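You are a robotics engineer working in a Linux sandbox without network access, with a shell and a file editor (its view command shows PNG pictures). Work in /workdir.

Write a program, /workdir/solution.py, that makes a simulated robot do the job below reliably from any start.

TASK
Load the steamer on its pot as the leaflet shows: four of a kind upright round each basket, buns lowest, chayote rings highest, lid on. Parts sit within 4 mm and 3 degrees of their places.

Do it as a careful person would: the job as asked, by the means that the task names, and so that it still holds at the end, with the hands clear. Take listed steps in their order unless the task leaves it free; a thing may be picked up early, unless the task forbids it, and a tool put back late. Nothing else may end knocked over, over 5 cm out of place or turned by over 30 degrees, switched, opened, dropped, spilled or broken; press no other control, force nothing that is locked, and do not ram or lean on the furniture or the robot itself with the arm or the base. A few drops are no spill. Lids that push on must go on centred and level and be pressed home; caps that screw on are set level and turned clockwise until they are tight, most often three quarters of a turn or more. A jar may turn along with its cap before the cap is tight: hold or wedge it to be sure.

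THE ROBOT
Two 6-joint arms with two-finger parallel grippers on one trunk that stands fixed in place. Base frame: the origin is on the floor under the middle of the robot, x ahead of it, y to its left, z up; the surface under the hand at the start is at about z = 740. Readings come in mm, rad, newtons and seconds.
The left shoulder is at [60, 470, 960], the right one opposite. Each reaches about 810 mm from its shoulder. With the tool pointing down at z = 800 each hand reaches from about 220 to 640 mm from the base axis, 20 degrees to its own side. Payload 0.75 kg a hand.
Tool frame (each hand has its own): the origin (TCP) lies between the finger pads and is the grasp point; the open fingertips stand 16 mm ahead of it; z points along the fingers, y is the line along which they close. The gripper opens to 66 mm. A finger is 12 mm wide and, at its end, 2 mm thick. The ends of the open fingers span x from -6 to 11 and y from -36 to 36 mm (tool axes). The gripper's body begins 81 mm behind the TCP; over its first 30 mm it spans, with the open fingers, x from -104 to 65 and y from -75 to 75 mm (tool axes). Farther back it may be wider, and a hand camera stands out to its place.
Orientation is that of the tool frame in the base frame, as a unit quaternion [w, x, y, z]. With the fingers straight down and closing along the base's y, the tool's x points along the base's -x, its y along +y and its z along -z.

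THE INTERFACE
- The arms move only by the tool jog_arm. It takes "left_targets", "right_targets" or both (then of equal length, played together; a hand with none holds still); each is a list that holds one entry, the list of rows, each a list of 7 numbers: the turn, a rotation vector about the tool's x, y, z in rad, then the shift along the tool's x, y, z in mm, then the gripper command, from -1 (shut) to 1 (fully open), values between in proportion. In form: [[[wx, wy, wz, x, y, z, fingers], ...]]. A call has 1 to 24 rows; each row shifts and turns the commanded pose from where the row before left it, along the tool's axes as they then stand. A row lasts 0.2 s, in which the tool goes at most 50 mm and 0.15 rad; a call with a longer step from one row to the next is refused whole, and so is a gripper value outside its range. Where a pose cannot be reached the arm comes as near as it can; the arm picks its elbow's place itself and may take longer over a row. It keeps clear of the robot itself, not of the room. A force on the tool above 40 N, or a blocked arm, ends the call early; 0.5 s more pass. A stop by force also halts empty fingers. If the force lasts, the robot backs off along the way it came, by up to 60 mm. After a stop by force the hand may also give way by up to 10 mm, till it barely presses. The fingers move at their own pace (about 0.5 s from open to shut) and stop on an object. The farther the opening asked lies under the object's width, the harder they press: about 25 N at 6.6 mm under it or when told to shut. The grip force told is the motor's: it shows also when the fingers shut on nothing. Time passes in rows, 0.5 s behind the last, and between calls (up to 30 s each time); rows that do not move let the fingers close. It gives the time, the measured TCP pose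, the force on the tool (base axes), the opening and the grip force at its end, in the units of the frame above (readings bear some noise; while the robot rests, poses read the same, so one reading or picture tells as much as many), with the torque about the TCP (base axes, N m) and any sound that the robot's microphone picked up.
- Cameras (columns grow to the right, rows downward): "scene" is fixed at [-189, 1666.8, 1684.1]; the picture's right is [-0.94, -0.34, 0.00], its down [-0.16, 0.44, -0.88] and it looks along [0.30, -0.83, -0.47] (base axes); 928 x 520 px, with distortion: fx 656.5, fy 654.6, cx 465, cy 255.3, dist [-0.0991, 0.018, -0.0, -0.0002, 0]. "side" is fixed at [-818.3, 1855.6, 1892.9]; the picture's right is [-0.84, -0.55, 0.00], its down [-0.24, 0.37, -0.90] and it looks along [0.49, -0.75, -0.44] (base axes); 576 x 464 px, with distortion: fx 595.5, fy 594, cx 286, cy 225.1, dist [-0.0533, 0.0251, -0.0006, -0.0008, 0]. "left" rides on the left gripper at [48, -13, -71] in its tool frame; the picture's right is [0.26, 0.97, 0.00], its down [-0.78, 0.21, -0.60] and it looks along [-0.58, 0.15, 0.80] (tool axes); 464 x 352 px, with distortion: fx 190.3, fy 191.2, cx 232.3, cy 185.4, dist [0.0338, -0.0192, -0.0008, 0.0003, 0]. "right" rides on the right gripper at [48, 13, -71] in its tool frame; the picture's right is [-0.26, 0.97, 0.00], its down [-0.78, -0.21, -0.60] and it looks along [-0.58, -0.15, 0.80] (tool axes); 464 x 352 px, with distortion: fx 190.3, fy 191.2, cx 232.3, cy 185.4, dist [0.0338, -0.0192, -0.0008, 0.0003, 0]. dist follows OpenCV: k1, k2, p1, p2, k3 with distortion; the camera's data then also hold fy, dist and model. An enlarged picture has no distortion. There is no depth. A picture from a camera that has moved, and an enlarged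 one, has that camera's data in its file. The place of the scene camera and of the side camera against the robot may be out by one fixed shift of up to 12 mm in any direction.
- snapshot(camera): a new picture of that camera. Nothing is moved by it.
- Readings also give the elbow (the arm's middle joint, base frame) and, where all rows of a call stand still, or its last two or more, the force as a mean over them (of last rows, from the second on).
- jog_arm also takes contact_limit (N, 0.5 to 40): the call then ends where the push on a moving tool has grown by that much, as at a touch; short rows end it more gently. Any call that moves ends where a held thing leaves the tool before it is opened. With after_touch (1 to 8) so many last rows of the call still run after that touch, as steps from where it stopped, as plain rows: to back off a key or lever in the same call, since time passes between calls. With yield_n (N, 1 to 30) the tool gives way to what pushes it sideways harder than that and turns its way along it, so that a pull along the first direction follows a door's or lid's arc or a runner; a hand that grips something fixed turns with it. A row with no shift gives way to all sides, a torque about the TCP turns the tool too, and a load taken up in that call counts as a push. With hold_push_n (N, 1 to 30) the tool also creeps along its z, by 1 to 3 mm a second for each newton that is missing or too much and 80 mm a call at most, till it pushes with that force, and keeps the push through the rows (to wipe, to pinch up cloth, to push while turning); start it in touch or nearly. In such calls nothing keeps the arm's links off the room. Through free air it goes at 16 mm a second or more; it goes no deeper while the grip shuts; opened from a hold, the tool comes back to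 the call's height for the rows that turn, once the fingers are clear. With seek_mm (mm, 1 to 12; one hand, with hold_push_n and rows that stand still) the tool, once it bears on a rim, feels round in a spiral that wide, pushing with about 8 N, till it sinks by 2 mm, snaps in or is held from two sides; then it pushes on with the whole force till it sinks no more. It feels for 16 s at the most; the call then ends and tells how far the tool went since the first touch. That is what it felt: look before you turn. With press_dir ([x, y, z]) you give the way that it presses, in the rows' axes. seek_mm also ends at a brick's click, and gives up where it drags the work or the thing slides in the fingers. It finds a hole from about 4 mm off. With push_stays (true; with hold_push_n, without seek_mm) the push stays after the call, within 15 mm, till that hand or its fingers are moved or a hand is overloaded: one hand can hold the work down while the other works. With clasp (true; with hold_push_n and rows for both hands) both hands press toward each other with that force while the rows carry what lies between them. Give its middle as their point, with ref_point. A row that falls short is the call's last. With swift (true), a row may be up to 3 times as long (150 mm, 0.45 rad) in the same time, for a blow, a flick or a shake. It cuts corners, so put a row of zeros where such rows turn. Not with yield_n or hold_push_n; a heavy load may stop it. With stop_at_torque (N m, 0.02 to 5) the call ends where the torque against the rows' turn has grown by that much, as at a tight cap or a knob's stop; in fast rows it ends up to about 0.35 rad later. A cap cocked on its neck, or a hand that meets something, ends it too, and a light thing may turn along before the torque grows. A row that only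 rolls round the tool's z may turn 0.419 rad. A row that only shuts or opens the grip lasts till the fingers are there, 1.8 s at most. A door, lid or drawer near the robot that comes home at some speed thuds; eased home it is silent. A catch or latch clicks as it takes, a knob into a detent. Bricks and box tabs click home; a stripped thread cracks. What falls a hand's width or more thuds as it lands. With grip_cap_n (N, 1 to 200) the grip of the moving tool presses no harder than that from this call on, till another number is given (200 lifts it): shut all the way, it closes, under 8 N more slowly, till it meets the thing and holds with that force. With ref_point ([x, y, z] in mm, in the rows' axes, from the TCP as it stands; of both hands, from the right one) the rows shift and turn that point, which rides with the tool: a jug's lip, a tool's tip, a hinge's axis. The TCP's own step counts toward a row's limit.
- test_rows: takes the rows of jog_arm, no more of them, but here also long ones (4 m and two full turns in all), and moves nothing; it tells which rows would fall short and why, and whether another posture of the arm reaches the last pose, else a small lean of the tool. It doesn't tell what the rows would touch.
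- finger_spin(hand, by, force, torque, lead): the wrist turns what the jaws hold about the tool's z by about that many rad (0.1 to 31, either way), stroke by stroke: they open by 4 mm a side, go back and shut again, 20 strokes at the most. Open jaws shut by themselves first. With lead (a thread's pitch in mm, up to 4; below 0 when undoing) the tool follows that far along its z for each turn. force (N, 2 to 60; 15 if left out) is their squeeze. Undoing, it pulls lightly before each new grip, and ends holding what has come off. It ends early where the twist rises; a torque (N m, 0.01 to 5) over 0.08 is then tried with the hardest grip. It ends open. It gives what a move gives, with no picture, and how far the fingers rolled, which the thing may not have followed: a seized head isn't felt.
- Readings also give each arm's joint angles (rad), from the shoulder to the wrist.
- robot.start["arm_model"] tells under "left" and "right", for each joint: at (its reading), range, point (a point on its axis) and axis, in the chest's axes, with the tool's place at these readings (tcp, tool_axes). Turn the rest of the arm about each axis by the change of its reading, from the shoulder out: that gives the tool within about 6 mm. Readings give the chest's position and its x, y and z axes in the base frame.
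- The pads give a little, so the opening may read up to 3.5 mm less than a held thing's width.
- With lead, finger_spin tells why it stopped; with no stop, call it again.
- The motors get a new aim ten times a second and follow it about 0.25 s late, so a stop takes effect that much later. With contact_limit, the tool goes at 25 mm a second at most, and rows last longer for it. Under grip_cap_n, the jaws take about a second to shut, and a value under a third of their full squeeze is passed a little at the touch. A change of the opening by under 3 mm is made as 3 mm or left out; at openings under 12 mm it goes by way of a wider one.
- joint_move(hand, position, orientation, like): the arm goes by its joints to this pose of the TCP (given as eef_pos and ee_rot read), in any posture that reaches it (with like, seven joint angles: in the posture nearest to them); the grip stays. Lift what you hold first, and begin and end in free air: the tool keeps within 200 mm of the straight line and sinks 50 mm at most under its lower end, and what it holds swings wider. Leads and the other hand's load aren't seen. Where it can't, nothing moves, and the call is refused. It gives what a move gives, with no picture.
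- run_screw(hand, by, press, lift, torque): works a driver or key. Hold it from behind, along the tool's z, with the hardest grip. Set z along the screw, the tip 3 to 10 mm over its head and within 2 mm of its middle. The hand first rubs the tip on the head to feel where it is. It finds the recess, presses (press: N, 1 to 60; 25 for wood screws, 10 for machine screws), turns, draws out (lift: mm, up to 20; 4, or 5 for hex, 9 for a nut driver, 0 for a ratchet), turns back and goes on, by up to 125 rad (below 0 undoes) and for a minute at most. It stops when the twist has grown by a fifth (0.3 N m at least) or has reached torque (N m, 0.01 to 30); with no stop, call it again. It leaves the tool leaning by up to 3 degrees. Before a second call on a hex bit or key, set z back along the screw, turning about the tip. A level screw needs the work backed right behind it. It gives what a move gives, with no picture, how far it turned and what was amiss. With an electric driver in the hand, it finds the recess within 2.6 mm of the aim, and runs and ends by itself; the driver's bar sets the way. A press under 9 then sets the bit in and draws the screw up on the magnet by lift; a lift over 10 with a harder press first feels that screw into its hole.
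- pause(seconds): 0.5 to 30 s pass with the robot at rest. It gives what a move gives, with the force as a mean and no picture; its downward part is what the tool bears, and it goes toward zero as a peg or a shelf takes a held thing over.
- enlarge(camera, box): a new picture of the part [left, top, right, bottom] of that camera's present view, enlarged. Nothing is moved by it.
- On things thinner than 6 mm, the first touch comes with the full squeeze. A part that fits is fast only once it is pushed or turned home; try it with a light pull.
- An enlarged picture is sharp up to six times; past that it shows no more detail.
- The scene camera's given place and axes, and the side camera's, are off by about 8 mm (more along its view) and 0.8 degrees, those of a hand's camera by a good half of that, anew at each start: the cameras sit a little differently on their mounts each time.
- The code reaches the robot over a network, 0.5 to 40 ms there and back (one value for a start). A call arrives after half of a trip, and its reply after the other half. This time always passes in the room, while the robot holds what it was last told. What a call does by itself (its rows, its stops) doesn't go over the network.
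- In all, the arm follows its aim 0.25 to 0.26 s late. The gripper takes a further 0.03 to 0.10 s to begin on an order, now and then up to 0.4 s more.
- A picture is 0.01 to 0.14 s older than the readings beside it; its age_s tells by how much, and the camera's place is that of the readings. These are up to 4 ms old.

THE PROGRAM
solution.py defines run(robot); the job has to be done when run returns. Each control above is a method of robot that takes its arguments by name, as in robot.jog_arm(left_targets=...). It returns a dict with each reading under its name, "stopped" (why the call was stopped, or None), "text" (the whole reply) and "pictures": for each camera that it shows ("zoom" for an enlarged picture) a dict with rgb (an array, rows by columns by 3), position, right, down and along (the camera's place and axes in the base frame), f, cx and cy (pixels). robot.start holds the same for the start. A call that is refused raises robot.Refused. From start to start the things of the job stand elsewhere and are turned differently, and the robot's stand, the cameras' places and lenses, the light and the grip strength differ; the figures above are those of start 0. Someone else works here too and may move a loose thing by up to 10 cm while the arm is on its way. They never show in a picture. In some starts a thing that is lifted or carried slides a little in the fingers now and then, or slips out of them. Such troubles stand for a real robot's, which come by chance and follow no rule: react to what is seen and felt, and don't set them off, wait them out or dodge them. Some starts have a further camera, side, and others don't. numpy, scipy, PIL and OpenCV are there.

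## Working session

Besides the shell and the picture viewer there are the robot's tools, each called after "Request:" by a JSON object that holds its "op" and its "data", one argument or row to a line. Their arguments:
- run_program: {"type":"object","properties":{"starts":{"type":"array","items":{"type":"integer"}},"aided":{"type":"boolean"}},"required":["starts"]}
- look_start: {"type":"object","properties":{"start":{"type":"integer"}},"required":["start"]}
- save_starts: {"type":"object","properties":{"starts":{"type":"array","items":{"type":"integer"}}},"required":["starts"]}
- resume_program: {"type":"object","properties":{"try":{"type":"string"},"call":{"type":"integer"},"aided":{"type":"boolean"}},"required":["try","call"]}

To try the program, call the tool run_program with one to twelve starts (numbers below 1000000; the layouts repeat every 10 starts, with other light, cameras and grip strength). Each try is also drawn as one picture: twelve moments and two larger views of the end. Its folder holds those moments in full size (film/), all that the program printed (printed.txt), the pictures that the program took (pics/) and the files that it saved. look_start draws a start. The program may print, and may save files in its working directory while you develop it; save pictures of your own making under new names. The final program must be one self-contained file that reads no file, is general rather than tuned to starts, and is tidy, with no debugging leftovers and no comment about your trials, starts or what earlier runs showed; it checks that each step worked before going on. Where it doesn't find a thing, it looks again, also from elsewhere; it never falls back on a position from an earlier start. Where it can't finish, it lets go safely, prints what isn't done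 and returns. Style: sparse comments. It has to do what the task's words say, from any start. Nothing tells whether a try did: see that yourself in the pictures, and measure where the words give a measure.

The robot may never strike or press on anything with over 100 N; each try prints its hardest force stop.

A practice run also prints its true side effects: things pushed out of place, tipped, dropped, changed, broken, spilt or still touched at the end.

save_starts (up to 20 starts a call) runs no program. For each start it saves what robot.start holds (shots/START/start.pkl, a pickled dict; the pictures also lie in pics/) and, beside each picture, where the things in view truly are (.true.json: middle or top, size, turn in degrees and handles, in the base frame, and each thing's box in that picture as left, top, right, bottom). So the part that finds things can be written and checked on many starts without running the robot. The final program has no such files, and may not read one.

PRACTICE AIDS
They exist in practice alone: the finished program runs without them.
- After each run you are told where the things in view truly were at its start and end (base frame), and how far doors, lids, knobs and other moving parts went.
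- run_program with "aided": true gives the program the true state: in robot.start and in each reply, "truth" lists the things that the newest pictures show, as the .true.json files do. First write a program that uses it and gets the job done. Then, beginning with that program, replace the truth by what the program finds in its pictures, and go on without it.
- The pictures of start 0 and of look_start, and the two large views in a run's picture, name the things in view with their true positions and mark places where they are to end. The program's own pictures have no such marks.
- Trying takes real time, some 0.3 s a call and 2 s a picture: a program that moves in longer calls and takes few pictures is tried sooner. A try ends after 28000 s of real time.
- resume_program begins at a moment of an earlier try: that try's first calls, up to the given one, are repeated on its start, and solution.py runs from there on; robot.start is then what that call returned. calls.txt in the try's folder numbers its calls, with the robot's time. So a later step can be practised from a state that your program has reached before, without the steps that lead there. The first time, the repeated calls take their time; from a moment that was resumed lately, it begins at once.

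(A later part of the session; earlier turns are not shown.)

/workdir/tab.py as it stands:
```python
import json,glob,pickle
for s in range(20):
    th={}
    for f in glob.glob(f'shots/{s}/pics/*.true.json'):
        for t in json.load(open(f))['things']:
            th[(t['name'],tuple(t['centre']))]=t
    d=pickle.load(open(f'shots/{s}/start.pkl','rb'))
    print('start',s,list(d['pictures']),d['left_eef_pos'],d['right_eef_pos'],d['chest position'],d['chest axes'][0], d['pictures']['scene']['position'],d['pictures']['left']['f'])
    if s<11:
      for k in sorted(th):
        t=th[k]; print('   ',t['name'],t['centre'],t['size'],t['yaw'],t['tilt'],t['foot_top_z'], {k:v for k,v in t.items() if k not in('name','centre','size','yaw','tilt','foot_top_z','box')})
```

View /workdir/v/a.png

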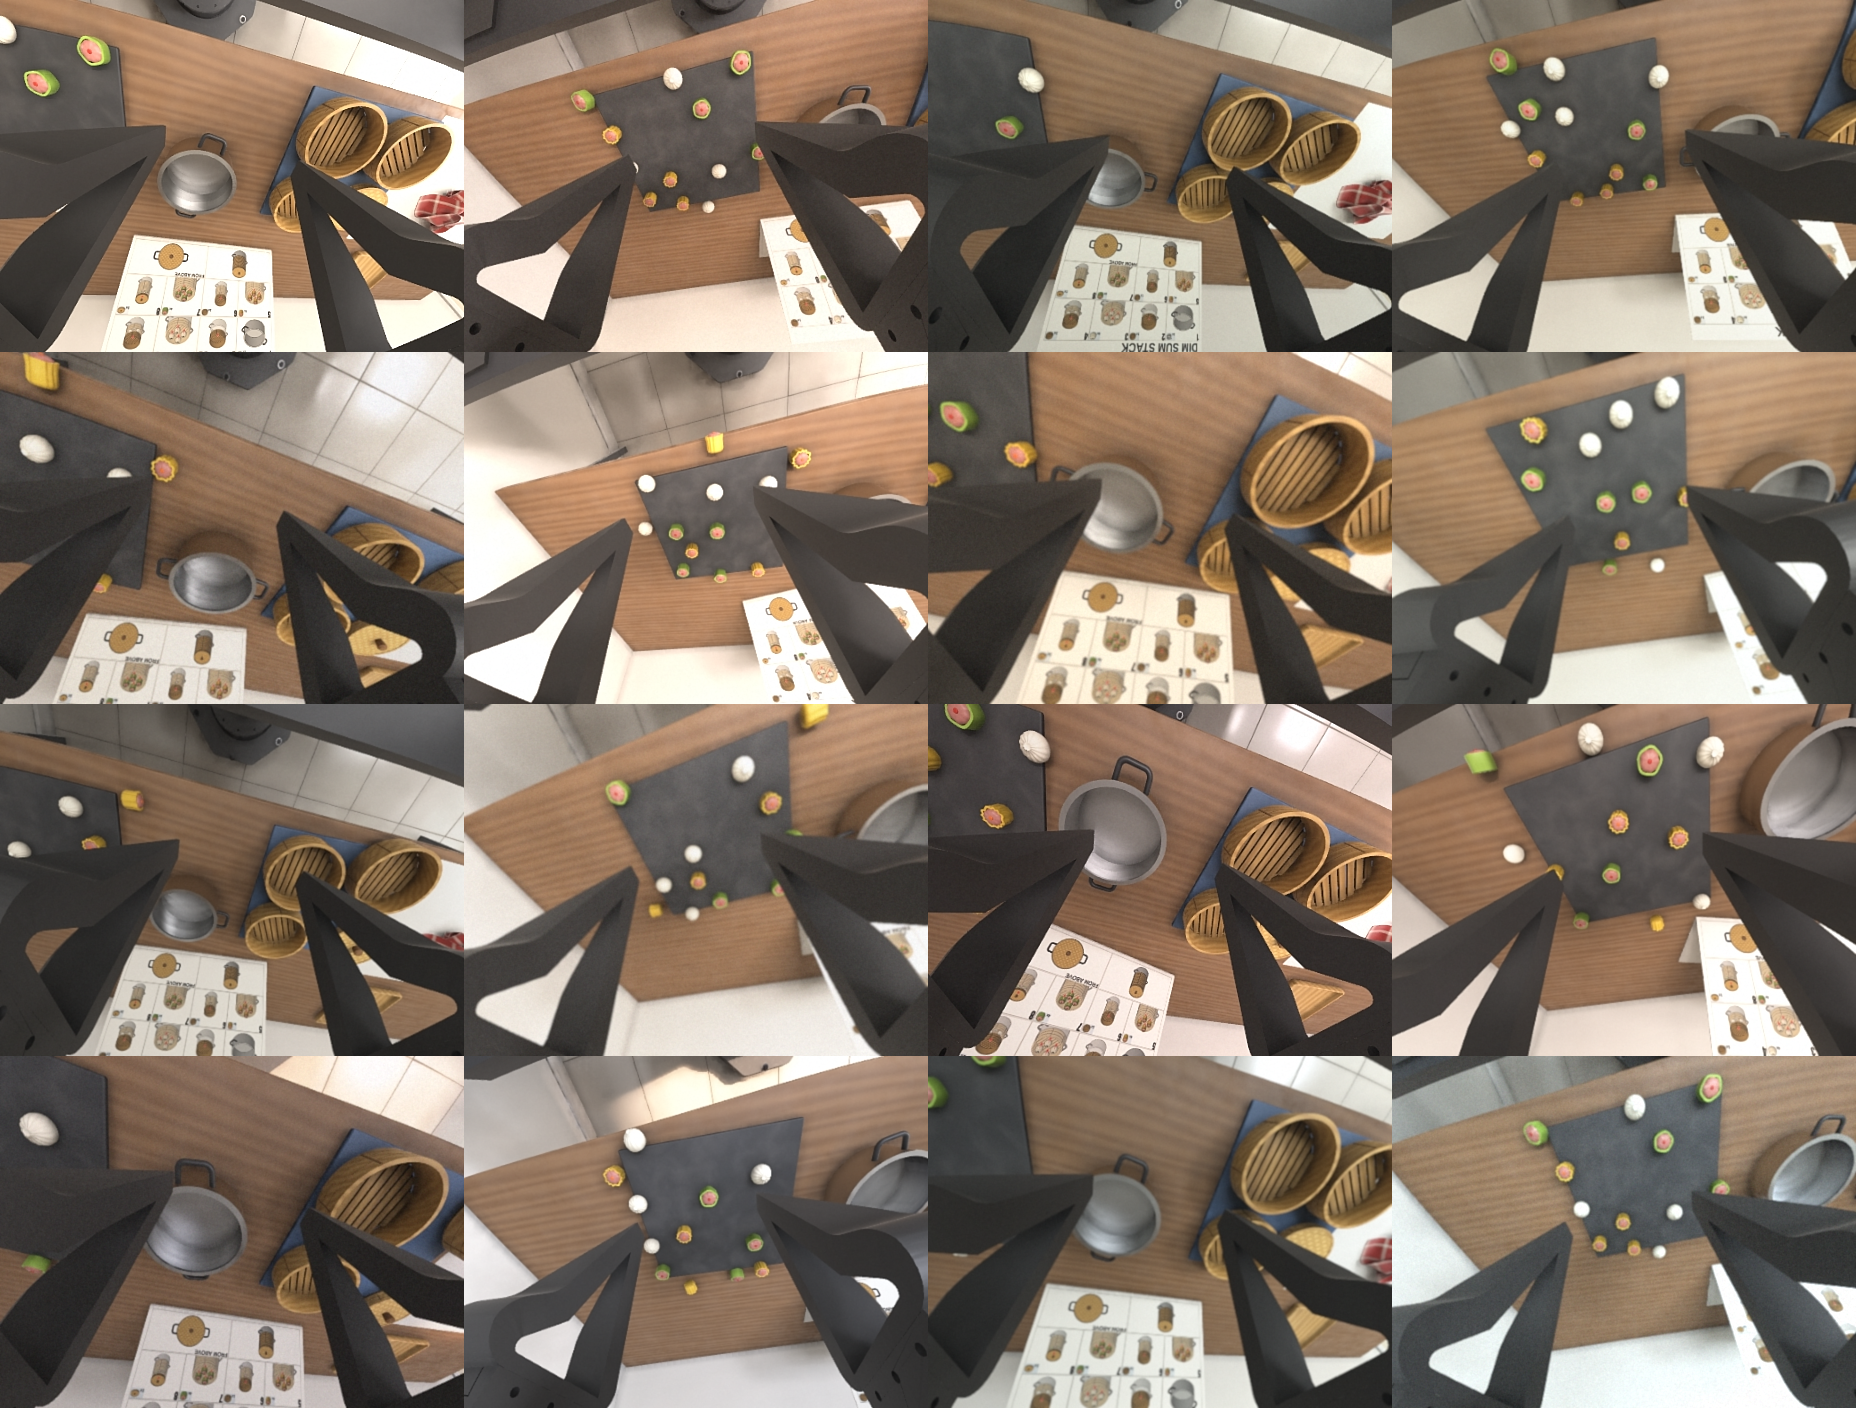

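View /workdir/runs/004_start0/full.png

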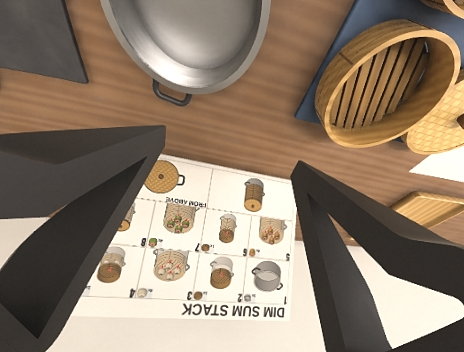

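```bash
cd /workdir; python3 -c "
import cv2,numpy as np,glob
ims=[cv2.imread(f) for f in sorted(glob.glob('runs/004_start0/z*.png'))]
print([i.shape for i in ims])
ims=[cv2.resize(i[::-1,::-1],(380,290)) for i in ims]
cv2.imwrite('v/a.png',np.vstack([np.hstack(ims[i:i+5]) for i in (0,5,10)]))
"; ls runs/005_start0/pics | wc -l; python3 tab.py | head -120 | cut -c1-150
```

```text
[(354, 464, 3), (354, 464, 3), (354, 464, 3), (354, 464, 3), (354, 464, 3), (354, 464, 3), (354, 464, 3), (354, 464, 3), (354, 464, 3), (354, 464, 3), (354, 464, 3), (354, 464, 3), (354, 464, 3), (354, 464, 3), (354, 464, 3)]
42
start 0 ['scene', 'right', 'left', 'side'] [280.1, 72.5, 1054.8] [298.7, -189.5, 1091.0] [0.0, 0.1, 960.0] [1.0, 0.0, 0.0] [-189.  1666.8 1684.1] 190.
    small bamboo basket [334.0, 336.0, 778.0] [150.0, 150.0, 56.0] -91.0 0 [750.0, 806.0] {}
    small bamboo basket [336.0, 502.0, 778.0] [150.0, 150.0, 56.0] -41.0 0 [750.0, 806.0] {}
    small bamboo basket [500.0, 333.0, 778.0] [150.0, 150.0, 56.0] -66.0 0 [750.0, 806.0] {}
    small steamer pot [466.0, 77.0, 775.0] [213.0, 154.0, 70.0] -11.0 0 [740.0, 810.0] {}
    stuffed chayote ring [278.0, -407.0, 758.0] [34.0, 34.0, 27.0] 35.0 20 [737.0, 779.0] {}
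    stuffed chayote ring [284.0, -98.0, 763.0] [34.0, 34.0, 27.0] -69.0 0 [750.0, 777.0] {}
    stuffed chayote ring [343.0, -181.0, 763.0] [34.0, 34.0, 27.0] -39.0 0 [750.0, 777.0] {}
    stuffed chayote ring [464.0, -73.0, 763.0] [34.0, 34.0, 27.0] 30.0 0 [750.0, 777.0] {}
    white bun [281.0, -222.0, 765.0] [35.0, 33.0, 30.0] 173.0 0 [750.0, 780.0] {}
    white bun [439.0, -378.0, 765.0] [35.0, 33.0, 30.0] 111.0 0 [750.0, 780.0] {}
    white bun [497.0, -170.0, 765.0] [35.0, 33.0, 30.0] -8.0 0 [750.0, 780.0] {}
    white bun [612.0, -219.0, 755.0] [35.0, 33.0, 30.0] 43.0 0 [740.0, 770.0] {}
    yellow pork dumpling [351.0, -378.0, 766.0] [31.0, 31.0, 32.0] 96.0 0 [750.0, 782.0] {}
    yellow pork dumpling [488.0, -292.0, 766.0] [31.0, 31.0, 32.0] 87.0 0 [750.0, 782.0] {}
    yellow pork dumpling [536.0, -364.0, 766.0] [31.0, 31.0, 32.0] -62.0 0 [750.0, 782.0] {}
    yellow pork dumpling [570.0, -282.0, 766.0] [31.0, 31.0, 32.0] 102.0 0 [750.0, 782.0] {}
start 1 ['scene', 'right', 'left', 'side'] [278.1, 80.0, 1059.4] [313.3, -163.8, 1082.7] [-0.1, 0.1, 960.0] [1.0, 0.0004, 0.0] [  22.1 1528.  1768.7] 
    small bamboo basket [341.0, 272.0, 778.0] [150.0, 150.0, 56.0] -95.0 0 [750.0, 806.0] {}
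    small bamboo basket [354.0, 438.0, 778.0] [150.0, 150.0, 56.0] -45.0 0 [750.0, 806.0] {}
    small bamboo basket [506.0, 259.0, 778.0] [150.0, 150.0, 56.0] -70.0 0 [750.0, 806.0] {}
    small steamer pot [481.0, 23.0, 775.0] [213.0, 154.0, 70.0] -91.0 0 [740.0, 810.0] {}
    stuffed chayote ring [260.0, -379.0, 759.0] [34.0, 34.0, 27.0] 135.0 23 [737.0, 780.0] {}
    stuffed chayote ring [342.0, -367.0, 763.0] [34.0, 34.0, 27.0] 104.0 0 [750.0, 777.0] {}
    stuffed chayote ring [417.0, -163.0, 763.0] [34.0, 34.0, 27.0] -110.0 0 [750.0, 777.0] {}
    stuffed chayote ring [558.0, -148.0, 763.0] [34.0, 34.0, 27.0] 55.0 0 [750.0, 777.0] {}
    white bun [286.0, -293.0, 765.0] [35.0, 33.0, 30.0] 163.0 0 [750.0, 780.0] {}
    white bun [329.0, -111.0, 765.0] [35.0, 33.0, 30.0] -103.0 0 [750.0, 780.0] {}
    white bun [367.0, -305.0, 765.0] [35.0, 33.0, 30.0] -165.0 0 [750.0, 780.0] {}
    white bun [374.0, -429.0, 765.0] [35.0, 33.0, 30.0] 20.0 0 [750.0, 780.0] {}
    yellow pork dumpling [447.0, -401.0, 766.0] [31.0, 31.0, 32.0] 78.0 0 [750.0, 782.0] {}
    yellow pork dumpling [512.0, -226.0, 766.0] [31.0, 31.0, 32.0] -78.0 0 [750.0, 782.0] {}
    yellow pork dumpling [566.0, -262.0, 766.0] [31.0, 31.0, 32.0] -92.0 0 [750.0, 782.0] {}
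    yellow pork dumpling [580.0, -348.0, 766.0] [31.0, 31.0, 32.0] 34.0 0 [750.0, 782.0] {}
start 2 ['scene', 'right', 'left', 'side'] [340.6, 91.8, 1014.3] [351.7, -225.3, 1065.4] [-0.1, 0.3, 960.1] [1.0, 0.0, 0.0] [ 215.6 1436.9 1841.3] 190
    small bamboo basket [347.0, 514.0, 778.0] [150.0, 150.0, 56.0] 86.0 0 [750.0, 806.0] {}
    small bamboo basket [380.0, 347.0, 778.0] [150.0, 150.0, 56.0] -93.0 0 [750.0, 806.0] {}
    small bamboo basket [546.0, 339.0, 778.0] [150.0, 150.0, 56.0] -68.0 0 [750.0, 806.0] {}
    small steamer pot [508.0, 93.0, 775.0] [213.0, 154.0, 70.0] -107.0 0 [740.0, 810.0] {}
    stuffed chayote ring [324.0, -189.0, 763.0] [34.0, 34.0, 27.0] 45.0 0 [750.0, 777.0] {}
    stuffed chayote ring [483.0, -91.0, 763.0] [34.0, 34.0, 27.0] 79.0 0 [750.0, 777.0] {}
    stuffed chayote ring [551.0, -336.0, 763.0] [34.0, 34.0, 27.0] 97.0 0 [750.0, 777.0] {}
    stuffed chayote ring [652.0, -288.0, 758.0] [34.0, 34.0, 27.0] -57.0 21 [737.0, 780.0] {}
    white bun [331.0, -317.0, 765.0] [35.0, 33.0, 30.0] 137.0 0 [750.0, 780.0] {}
    white bun [365.0, -392.0, 759.0] [35.0, 33.0, 30.0] -112.0 26 [736.0, 782.0] {}
    white bun [430.0, -93.0, 765.0] [35.0, 33.0, 30.0] -92.0 0 [750.0, 780.0] {}
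    white bun [627.0, -210.0, 765.0] [35.0, 33.0, 30.0] 148.0 0 [750.0, 780.0] {}
    yellow pork dumpling [335.0, -255.0, 766.0] [31.0, 31.0, 32.0] 37.0 0 [750.0, 782.0] {}
    yellow pork dumpling [431.0, -218.0, 766.0] [31.0, 31.0, 32.0] 102.0 0 [750.0, 782.0] {}
    yellow pork dumpling [457.0, -365.0, 766.0] [31.0, 31.0, 32.0] 83.0 0 [750.0, 782.0] {}
    yellow pork dumpling [541.0, -198.0, 766.0] [31.0, 31.0, 32.0] 34.0 0 [750.0, 782.0] {}
start 3 ['scene', 'right', 'left', 'side'] [342.7, 83.5, 965.2] [311.8, -166.7, 1084.7] [0.0, -0.3, 960.2] [1.0, 0.0, 0.0] [ 594.8 1017.  2037. ] 190.
    small bamboo basket [438.0, 597.0, 778.0] [150.0, 150.0, 56.0] 177.0 0 [750.0, 806.0] {}
    small bamboo basket [441.0, 363.0, 778.0] [150.0, 150.0, 56.0] -93.0 0 [750.0, 806.0] {}
    small bamboo basket [607.0, 355.0, 778.0] [150.0, 150.0, 56.0] -68.0 0 [750.0, 806.0] {}
    small steamer pot [554.0, 121.0, 775.0] [213.0, 154.0, 70.0] -88.0 0 [740.0, 810.0] {}
    stuffed chayote ring [511.0, -282.0, 763.0] [34.0, 34.0, 27.0] -133.0 0 [750.0, 777.0] {}
    stuffed chayote ring [528.0, -182.0, 763.0] [34.0, 34.0, 27.0] -102.0 0 [750.0, 777.0] {}
    stuffed chayote ring [644.0, -301.0, 763.0] [34.0, 34.0, 27.0] 155.0 0 [750.0, 777.0] {}
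    stuffed chayote ring [686.0, -199.0, 763.0] [34.0, 34.0, 27.0] 76.0 0 [750.0, 777.0] {}
    white bun [381.0, -310.0, 765.0] [35.0, 33.0, 30.0] -86.0 0 [750.0, 780.0] {}
    white bun [430.0, -171.0, 765.0] [35.0, 33.0, 30.0] 2.0 0 [750.0, 780.0] {}
    white bun [437.0, -60.0, 765.0] [35.0, 33.0, 30.0] 100.0 0 [750.0, 780.0] {}
    white bun [494.0, -362.0, 755.0] [35.0, 33.0, 30.0] 121.0 0 [740.0, 770.0] {}
    yellow pork dumpling [334.0, -154.0, 755.0] [31.0, 31.0, 32.0] -93.0 89 [736.0, 774.0] {}
    yellow pork dumpling [397.0, -1.0, 756.0] [31.0, 31.0, 32.0] -97.0 0 [740.0, 772.0] {}
    yellow pork dumpling [574.0, -257.0, 766.0] [31.0, 31.0, 32.0] 137.0 0 [750.0, 782.0] {}
    yellow pork dumpling [675.0, -93.0, 766.0] [31.0, 31.0, 32.0] 75.0 0 [750.0, 782.0] {}
start 4 ['scene', 'right', 'left', 'side'] [371.1, 192.3, 1000.1] [328.0, -129.7, 1028.9] [0.0, 0.0, 960.0] [1.0, 0.0, 0.0] [-969.1 1415.9 1792.7] 190
    small bamboo basket [351.0, 384.0, 778.0] [150.0, 150.0, 56.0] -92.0 0 [750.0, 806.0] {}
    small bamboo basket [356.0, 550.0, 778.0] [150.0, 150.0, 56.0] -42.0 0 [750.0, 806.0] {}
    small bamboo basket [517.0, 379.0, 778.0] [150.0, 150.0, 56.0] -67.0 0 [750.0, 806.0] {}
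    small steamer pot [481.0, 135.0, 775.0] [213.0, 154.0, 70.0] 76.0 0 [740.0, 810.0] {}
    stuffed chayote ring [355.0, -291.0, 763.0] [34.0, 34.0, 27.0] -93.0 0 [750.0, 777.0] {}
    stuffed chayote ring [420.0, -105.0, 763.0] [34.0, 34.0, 27.0] 104.0 0 [750.0, 777.0] {}
    stuffed chayote ring [425.0, -176.0, 763.0] [34.0, 34.0, 27.0] 172.0 0 [750.0, 777.0] {}
    stuffed chayote ring [610.0, -216.0, 753.0] [34.0, 34.0, 27.0] 74.0 0 [740.0, 767.0] {}
    white bun [281.0, -46.0, 765.0] [35.0, 33.0, 30.0] -158.0 0 [750.0, 780.0] {}
    white bun [292.0, -116.0, 765.0] [35.0, 33.0, 30.0] 166.0 0 [750.0, 780.0] {}
    white bun [323.0, -175.0, 765.0] [35.0, 33.0, 30.0] 37.0 0 [750.0, 780.0] {}
    white bun [630.0, -95.0, 753.0] [35.0, 33.0, 30.0] 115.0 131 [725.0, 781.0] {}
    yellow pork dumpling [284.0, -252.0, 766.0] [31.0, 31.0, 32.0] 152.0 0 [750.0, 782.0] {}
    yellow pork dumpling [447.0, -21.0, 766.0] [31.0, 31.0, 32.0] 92.0 0 [750.0, 782.0] {}
    yellow pork dumpling [497.0, -375.0, 755.0] [31.0, 31.0, 32.0] -174.0 89 [735.0, 776.0] {}
    yellow pork dumpling [523.0, -165.0, 766.0] [31.0, 31.0, 32.0] 77.0 0 [750.0, 782.0] {}
start 5 ['scene', 'right', 'left', 'side'] [340.8, 89.6, 992.1] [343.3, -237.8, 1033.7] [0.1, -0.1, 959.9] [1.0, 0.0004, 0.0] [ 816.6  -48.2 2008.2] 1
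    small bamboo basket [398.0, 280.0, 778.0] [150.0, 150.0, 56.0] -91.0 0 [750.0, 806.0] {}
    small bamboo basket [402.0, 446.0, 778.0] [150.0, 150.0, 56.0] -41.0 0 [750.0, 806.0] {}
    small bamboo basket [564.0, 276.0, 778.0] [150.0, 150.0, 56.0] -66.0 0 [750.0, 806.0] {}
    small steamer pot [493.0, 39.0, 775.0] [213.0, 154.0, 70.0] -173.0 0 [740.0, 810.0] {}
    stuffed chayote ring [345.0, -163.0, 763.0] [34.0, 34.0, 27.0] 108.0 0 [750.0, 777.0] {}
    stuffed chayote ring [585.0, -307.0, 763.0] [34.0, 34.0, 27.0] -19.0 0 [750.0, 777.0] {}
    stuffed chayote ring [617.0, -424.0, 763.0] [34.0, 34.0, 27.0] 95.0 0 [750.0, 777.0] {}
    stuffed chayote ring [675.0, -264.0, 757.0] [34.0, 34.0, 27.0] 91.0 90 [736.0, 778.0] {}
    white bun [326.0, -461.0, 755.0] [35.0, 33.0, 30.0] -33.0 0 [740.0, 770.0] {}
    white bun [457.0, -429.0, 765.0] [35.0, 33.0, 30.0] -151.0 0 [750.0, 780.0] {}
    white bun [507.0, -159.0, 765.0] [35.0, 33.0, 30.0] -1.0 0 [750.0, 780.0] {}
    white bun [623.0, -200.0, 765.0] [35.0, 33.0, 30.0] 142.0 0 [750.0, 780.0] {}
    yellow pork dumpling [324.0, -280.0, 766.0] [31.0, 31.0, 32.0] -169.0 0 [750.0, 782.0] {}
    yellow pork dumpling [332.0, -76.0, 755.0] [31.0, 31.0, 32.0] -9.0 89 [736.0, 774.0] {}
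    yellow pork dumpling [345.0, -343.0, 766.0] [31.0, 31.0, 32.0] -171.0 0 [750.0, 782.0] {}
    yellow pork dumpling [466.0, -371.0, 766.0] [31.0, 31.0, 32.0] 128.0 0 [750.0, 782.0] {}
start 6 ['scene', 'right', 'left', 'side'] [285.6, 47.7, 1057.4] [370.8, -328.9, 1065.4] [-0.0, -0.0, 960.0] [1.0, 0.0, 0.0] [-214.2 1542.1 1698.3] 19
    small bamboo basket [352.0, 378.0, 778.0] [150.0, 150.0, 56.0] 88.0 0 [750.0, 806.0] {}
    small bamboo basket [387.0, 203.0, 778.0] [150.0, 150.0, 56.0] -88.0 0 [750.0, 806.0] {}
    small bamboo basket [553.0, 208.0, 778.0] [150.0, 150.0, 56.0] -63.0 0 [750.0, 806.0] {}
    small steamer pot [542.0, -19.0, 775.0] [213.0, 154.0, 70.0] -90.0 0 [740.0, 810.0] {}
    stuffed chayote ring [337.0, -469.0, 763.0] [34.0, 34.0, 27.0] 26.0 0 [750.0, 777.0] {}
    stuffed chayote ring [520.0, -181.0, 763.0] [34.0, 34.0, 27.0] 75.0 0 [750.0, 777.0] {}
    stuffed chayote ring [627.0, -356.0, 763.0] [34.0, 34.0, 27.0] 58.0 0 [750.0, 777.0] {}
    stuffed chayote ring [629.0, -214.0, 763.0] [34.0, 34.0, 27.0] -159.0 0 [750.0, 777.0] {}
    white bun [370.0, -254.0, 765.0] [35.0, 33.0, 30.0] 1.0 0 [750.0, 780.0] {}
    white bun [488.0, -381.0, 765.0] [35.0, 33.0, 30.0] -137.0 0 [750.0, 780.0] {}
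    white bun [543.0, -474.0, 765.0] [35.0, 33.0, 30.0] 61.0 0 [750.0, 780.0] {}
    white bun [650.0, -438.0, 765.0] [35.0, 33.0, 30.0] 86.0 0 [750.0, 780.0] {}
    yellow pork dumpling [332.0, -142.0, 755.0] [31.0, 31.0, 32.0] 6.0 89 [733.0, 777.0] {}
    yellow pork dumpling [434.0, -219.0, 766.0] [31.0, 31.0, 32.0] 30.0 0 [750.0, 782.0] {}
    yellow pork dumpling [551.0, -390.0, 766.0] [31.0, 31.0, 32.0] -19.0 0 [750.0, 782.0] {}
    yellow pork dumpling [615.0, -529.0, 755.0] [31.0, 31.0, 32.0] -5.0 89 [736.0, 774.0] {}
start 7 ['scene', 'right', 'left', 'side'] [321.8, 146.3, 1008.0] [320.8, -146.5, 1031.7] [0.0, -0.0, 960.0] [1.0, 0.0004, 0.0] [ 364.4 1662.2 1577.7]Exception ignored on flushing sys.stdout:
BrokenPipeError: [Errno 32] Broken pipe
```

View /workdir/v/a.png

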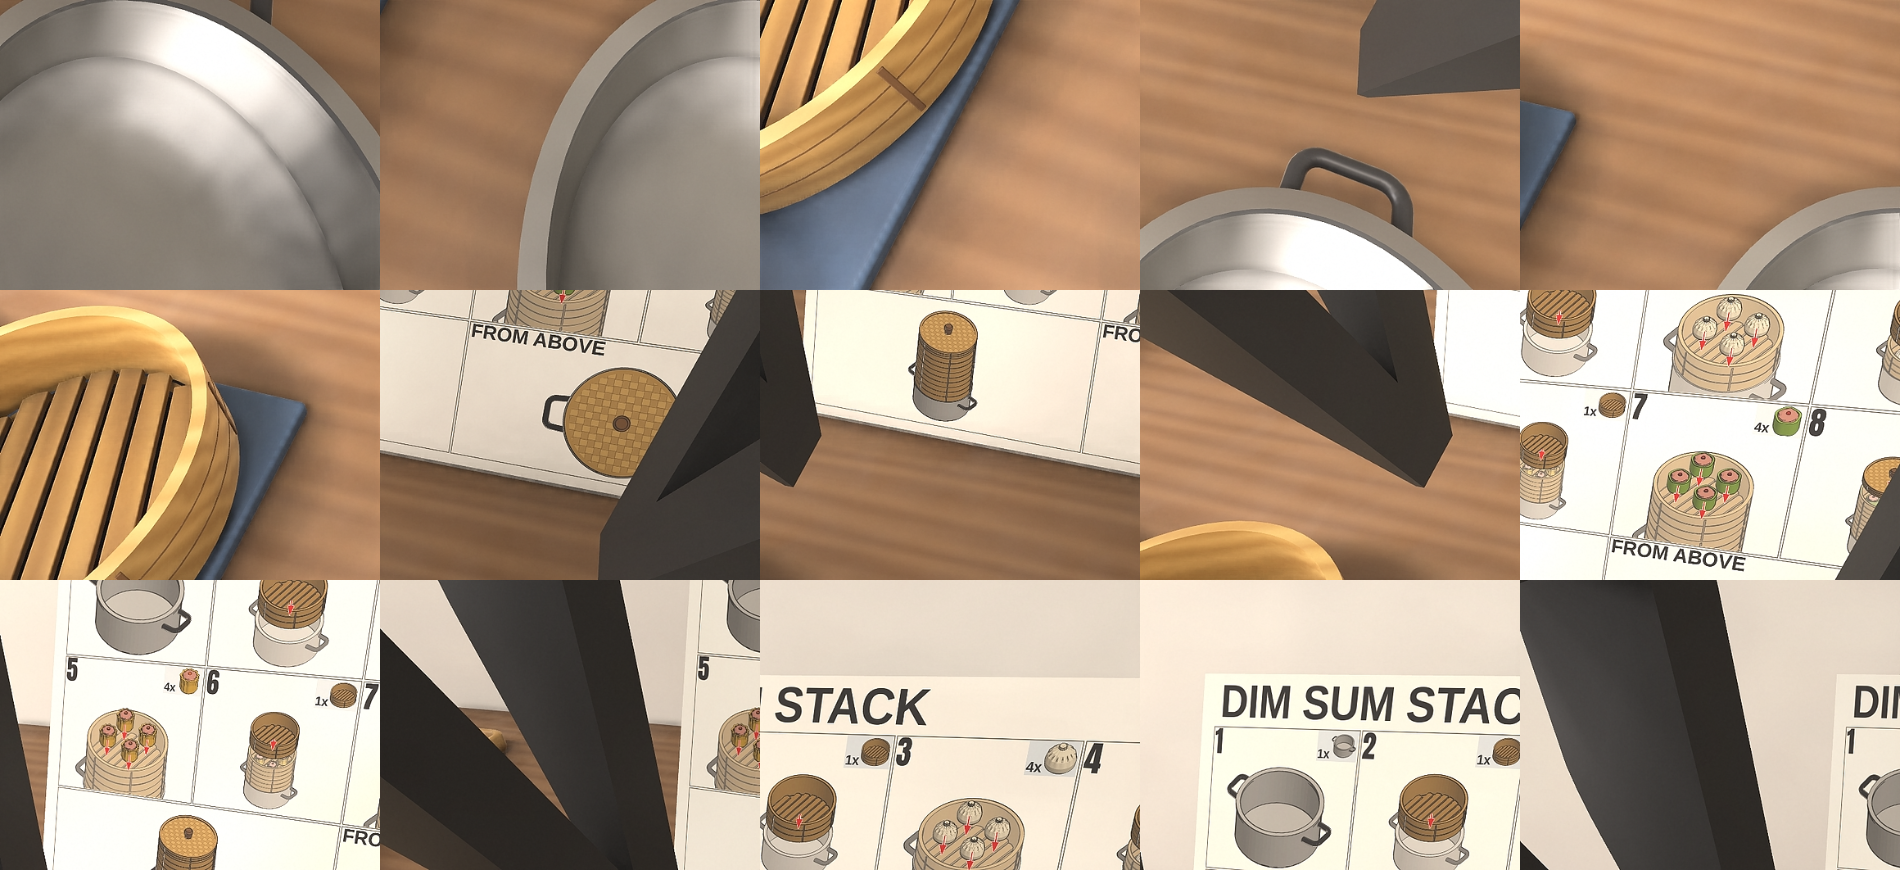

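```bash
cd /workdir; python3 -c "
import cv2,numpy as np,pickle
g=pickle.load(open('runs/008_start0/geo.pkl','rb'));g2=pickle.load(open('runs/008_start21/geo.pkl','rb'))
print({k:v['rgb'].shape for k,v in g.items()}); print({k:(v if k!='rgb' else 0) for k,v in g['held'].items()})
f=lambda p:cv2.resize(p['rgb'][...,::-1],(464,352))
cv2.imwrite('v/a.png',np.vstack([np.hstack([f(g[k]) for k in ('own1','own0','own-1','pre')]),np.hstack([f(g[k]) for k in ('held','rz','f0','f1')]),np.hstack([f(g2[k]) for k in ('held','rz','f0','f1')])]))
"; tail -12 runs/008_start21/printed.txt | cut -c1-600
```

```text
{'own1': (352, 464, 3), 'own0': (352, 464, 3), 'own-1': (352, 464, 3), 'pre': (352, 464, 3), 'held': (352, 464, 3), 'r': (352, 464, 3), 'rz': (354, 464, 3), 'rz2': (354, 464, 3), 'f0': (354, 464, 3), 't0': (354, 464, 3), 'f1': (354, 464, 3), 't1': (354, 464, 3)}
{'position': array([ 281.3,  396. , 1039.1]), 'right': array([-0.2583,  0.966 ,  0.0132]), 'down': array([0.7939, 0.2045, 0.5727]), 'along': array([ 0.5504,  0.1584, -0.8197]), 'f': 190.3, 'cx': 232.3, 'cy': 185.4, 'fy': 191.2, 'dist': array([ 0.0338, -0.0192, -0.0008,  0.0003,  0.    ]), 'model': 'radial', 'age_s': 0.052, 'rgb': 0}
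right_ft_force: [0.9, 0.8, 0.4]
right_mean force: [1.33, 0.77, 0.57]
right_torque: [-0.04, 0.07, -0.04]
right_gripper_width: 66.1
right_gripper_force: 0.0
right_joint angles: [0.454, 0.264, 0.0, 1.456, 0.002, 1.442, 0.449]
right_elbow: [182.0, -411.0, 1234.1]
left joints allow a turn about the tool's z of: [3.491, -2.618]
chest position: [0.1, -0.1, 960.1]
chest axes: [[1.0, 0.0, 0.0], [0.0, 1.0, 0.0], [0.0, 0.0, 1.0]]
9.0 [{'name': 'small bamboo basket', 'centre': [324.0, 278.0, 941.0], 'size': [150.0, 150.0, 56.0], 'yaw': -105.0, 'tilt': 3, 'foot_top_z': [907.0, 975.0]}, {'name': 'small bamboo basket', 'centre': [506.0, 259.0, 778.0], 'size': [150.0, 150.0, 56.0], 'yaw': -70.0, 'tilt': 0, 'foot_top_z': [750.0, 806.0]}, {'name': 'small bamboo basket', 'centre': [340.0, 424.0, 949.0], 'size': [150.0, 150.0, 56.0], 'yaw': -38.0, 'tilt': 3, 'foot_top_z': [914.0, 983.0]}]
[{'name': 'small bamboo basket', 'centre': [324.0, 278.0, 941.0], 'size': [150.0, 150.0, 56.0], 'yaw': -105.0, 'tilt': 3, 'foot_top_z': [907.0, 975.0]}, {'name': 'small bamboo basket', 'centre': [506.0, 259.0, 778.0], 'size': [150.0, 150.0, 56.0], 'yaw': -70.0, 'tilt': 0, 'foot_top_z': [750.0, 806.0]}, {'name': 'small bamboo basket', 'centre': [340.0, 424.0, 949.0], 'size': [150.0, 150.0, 56.0], 'yaw': -38.0, 'tilt': 3, 'foot_top_z': [915.0, 983.0]}] [336.1, 345.5, 964.4] [-0.018, -0.001, 1.0, 0.007]
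```

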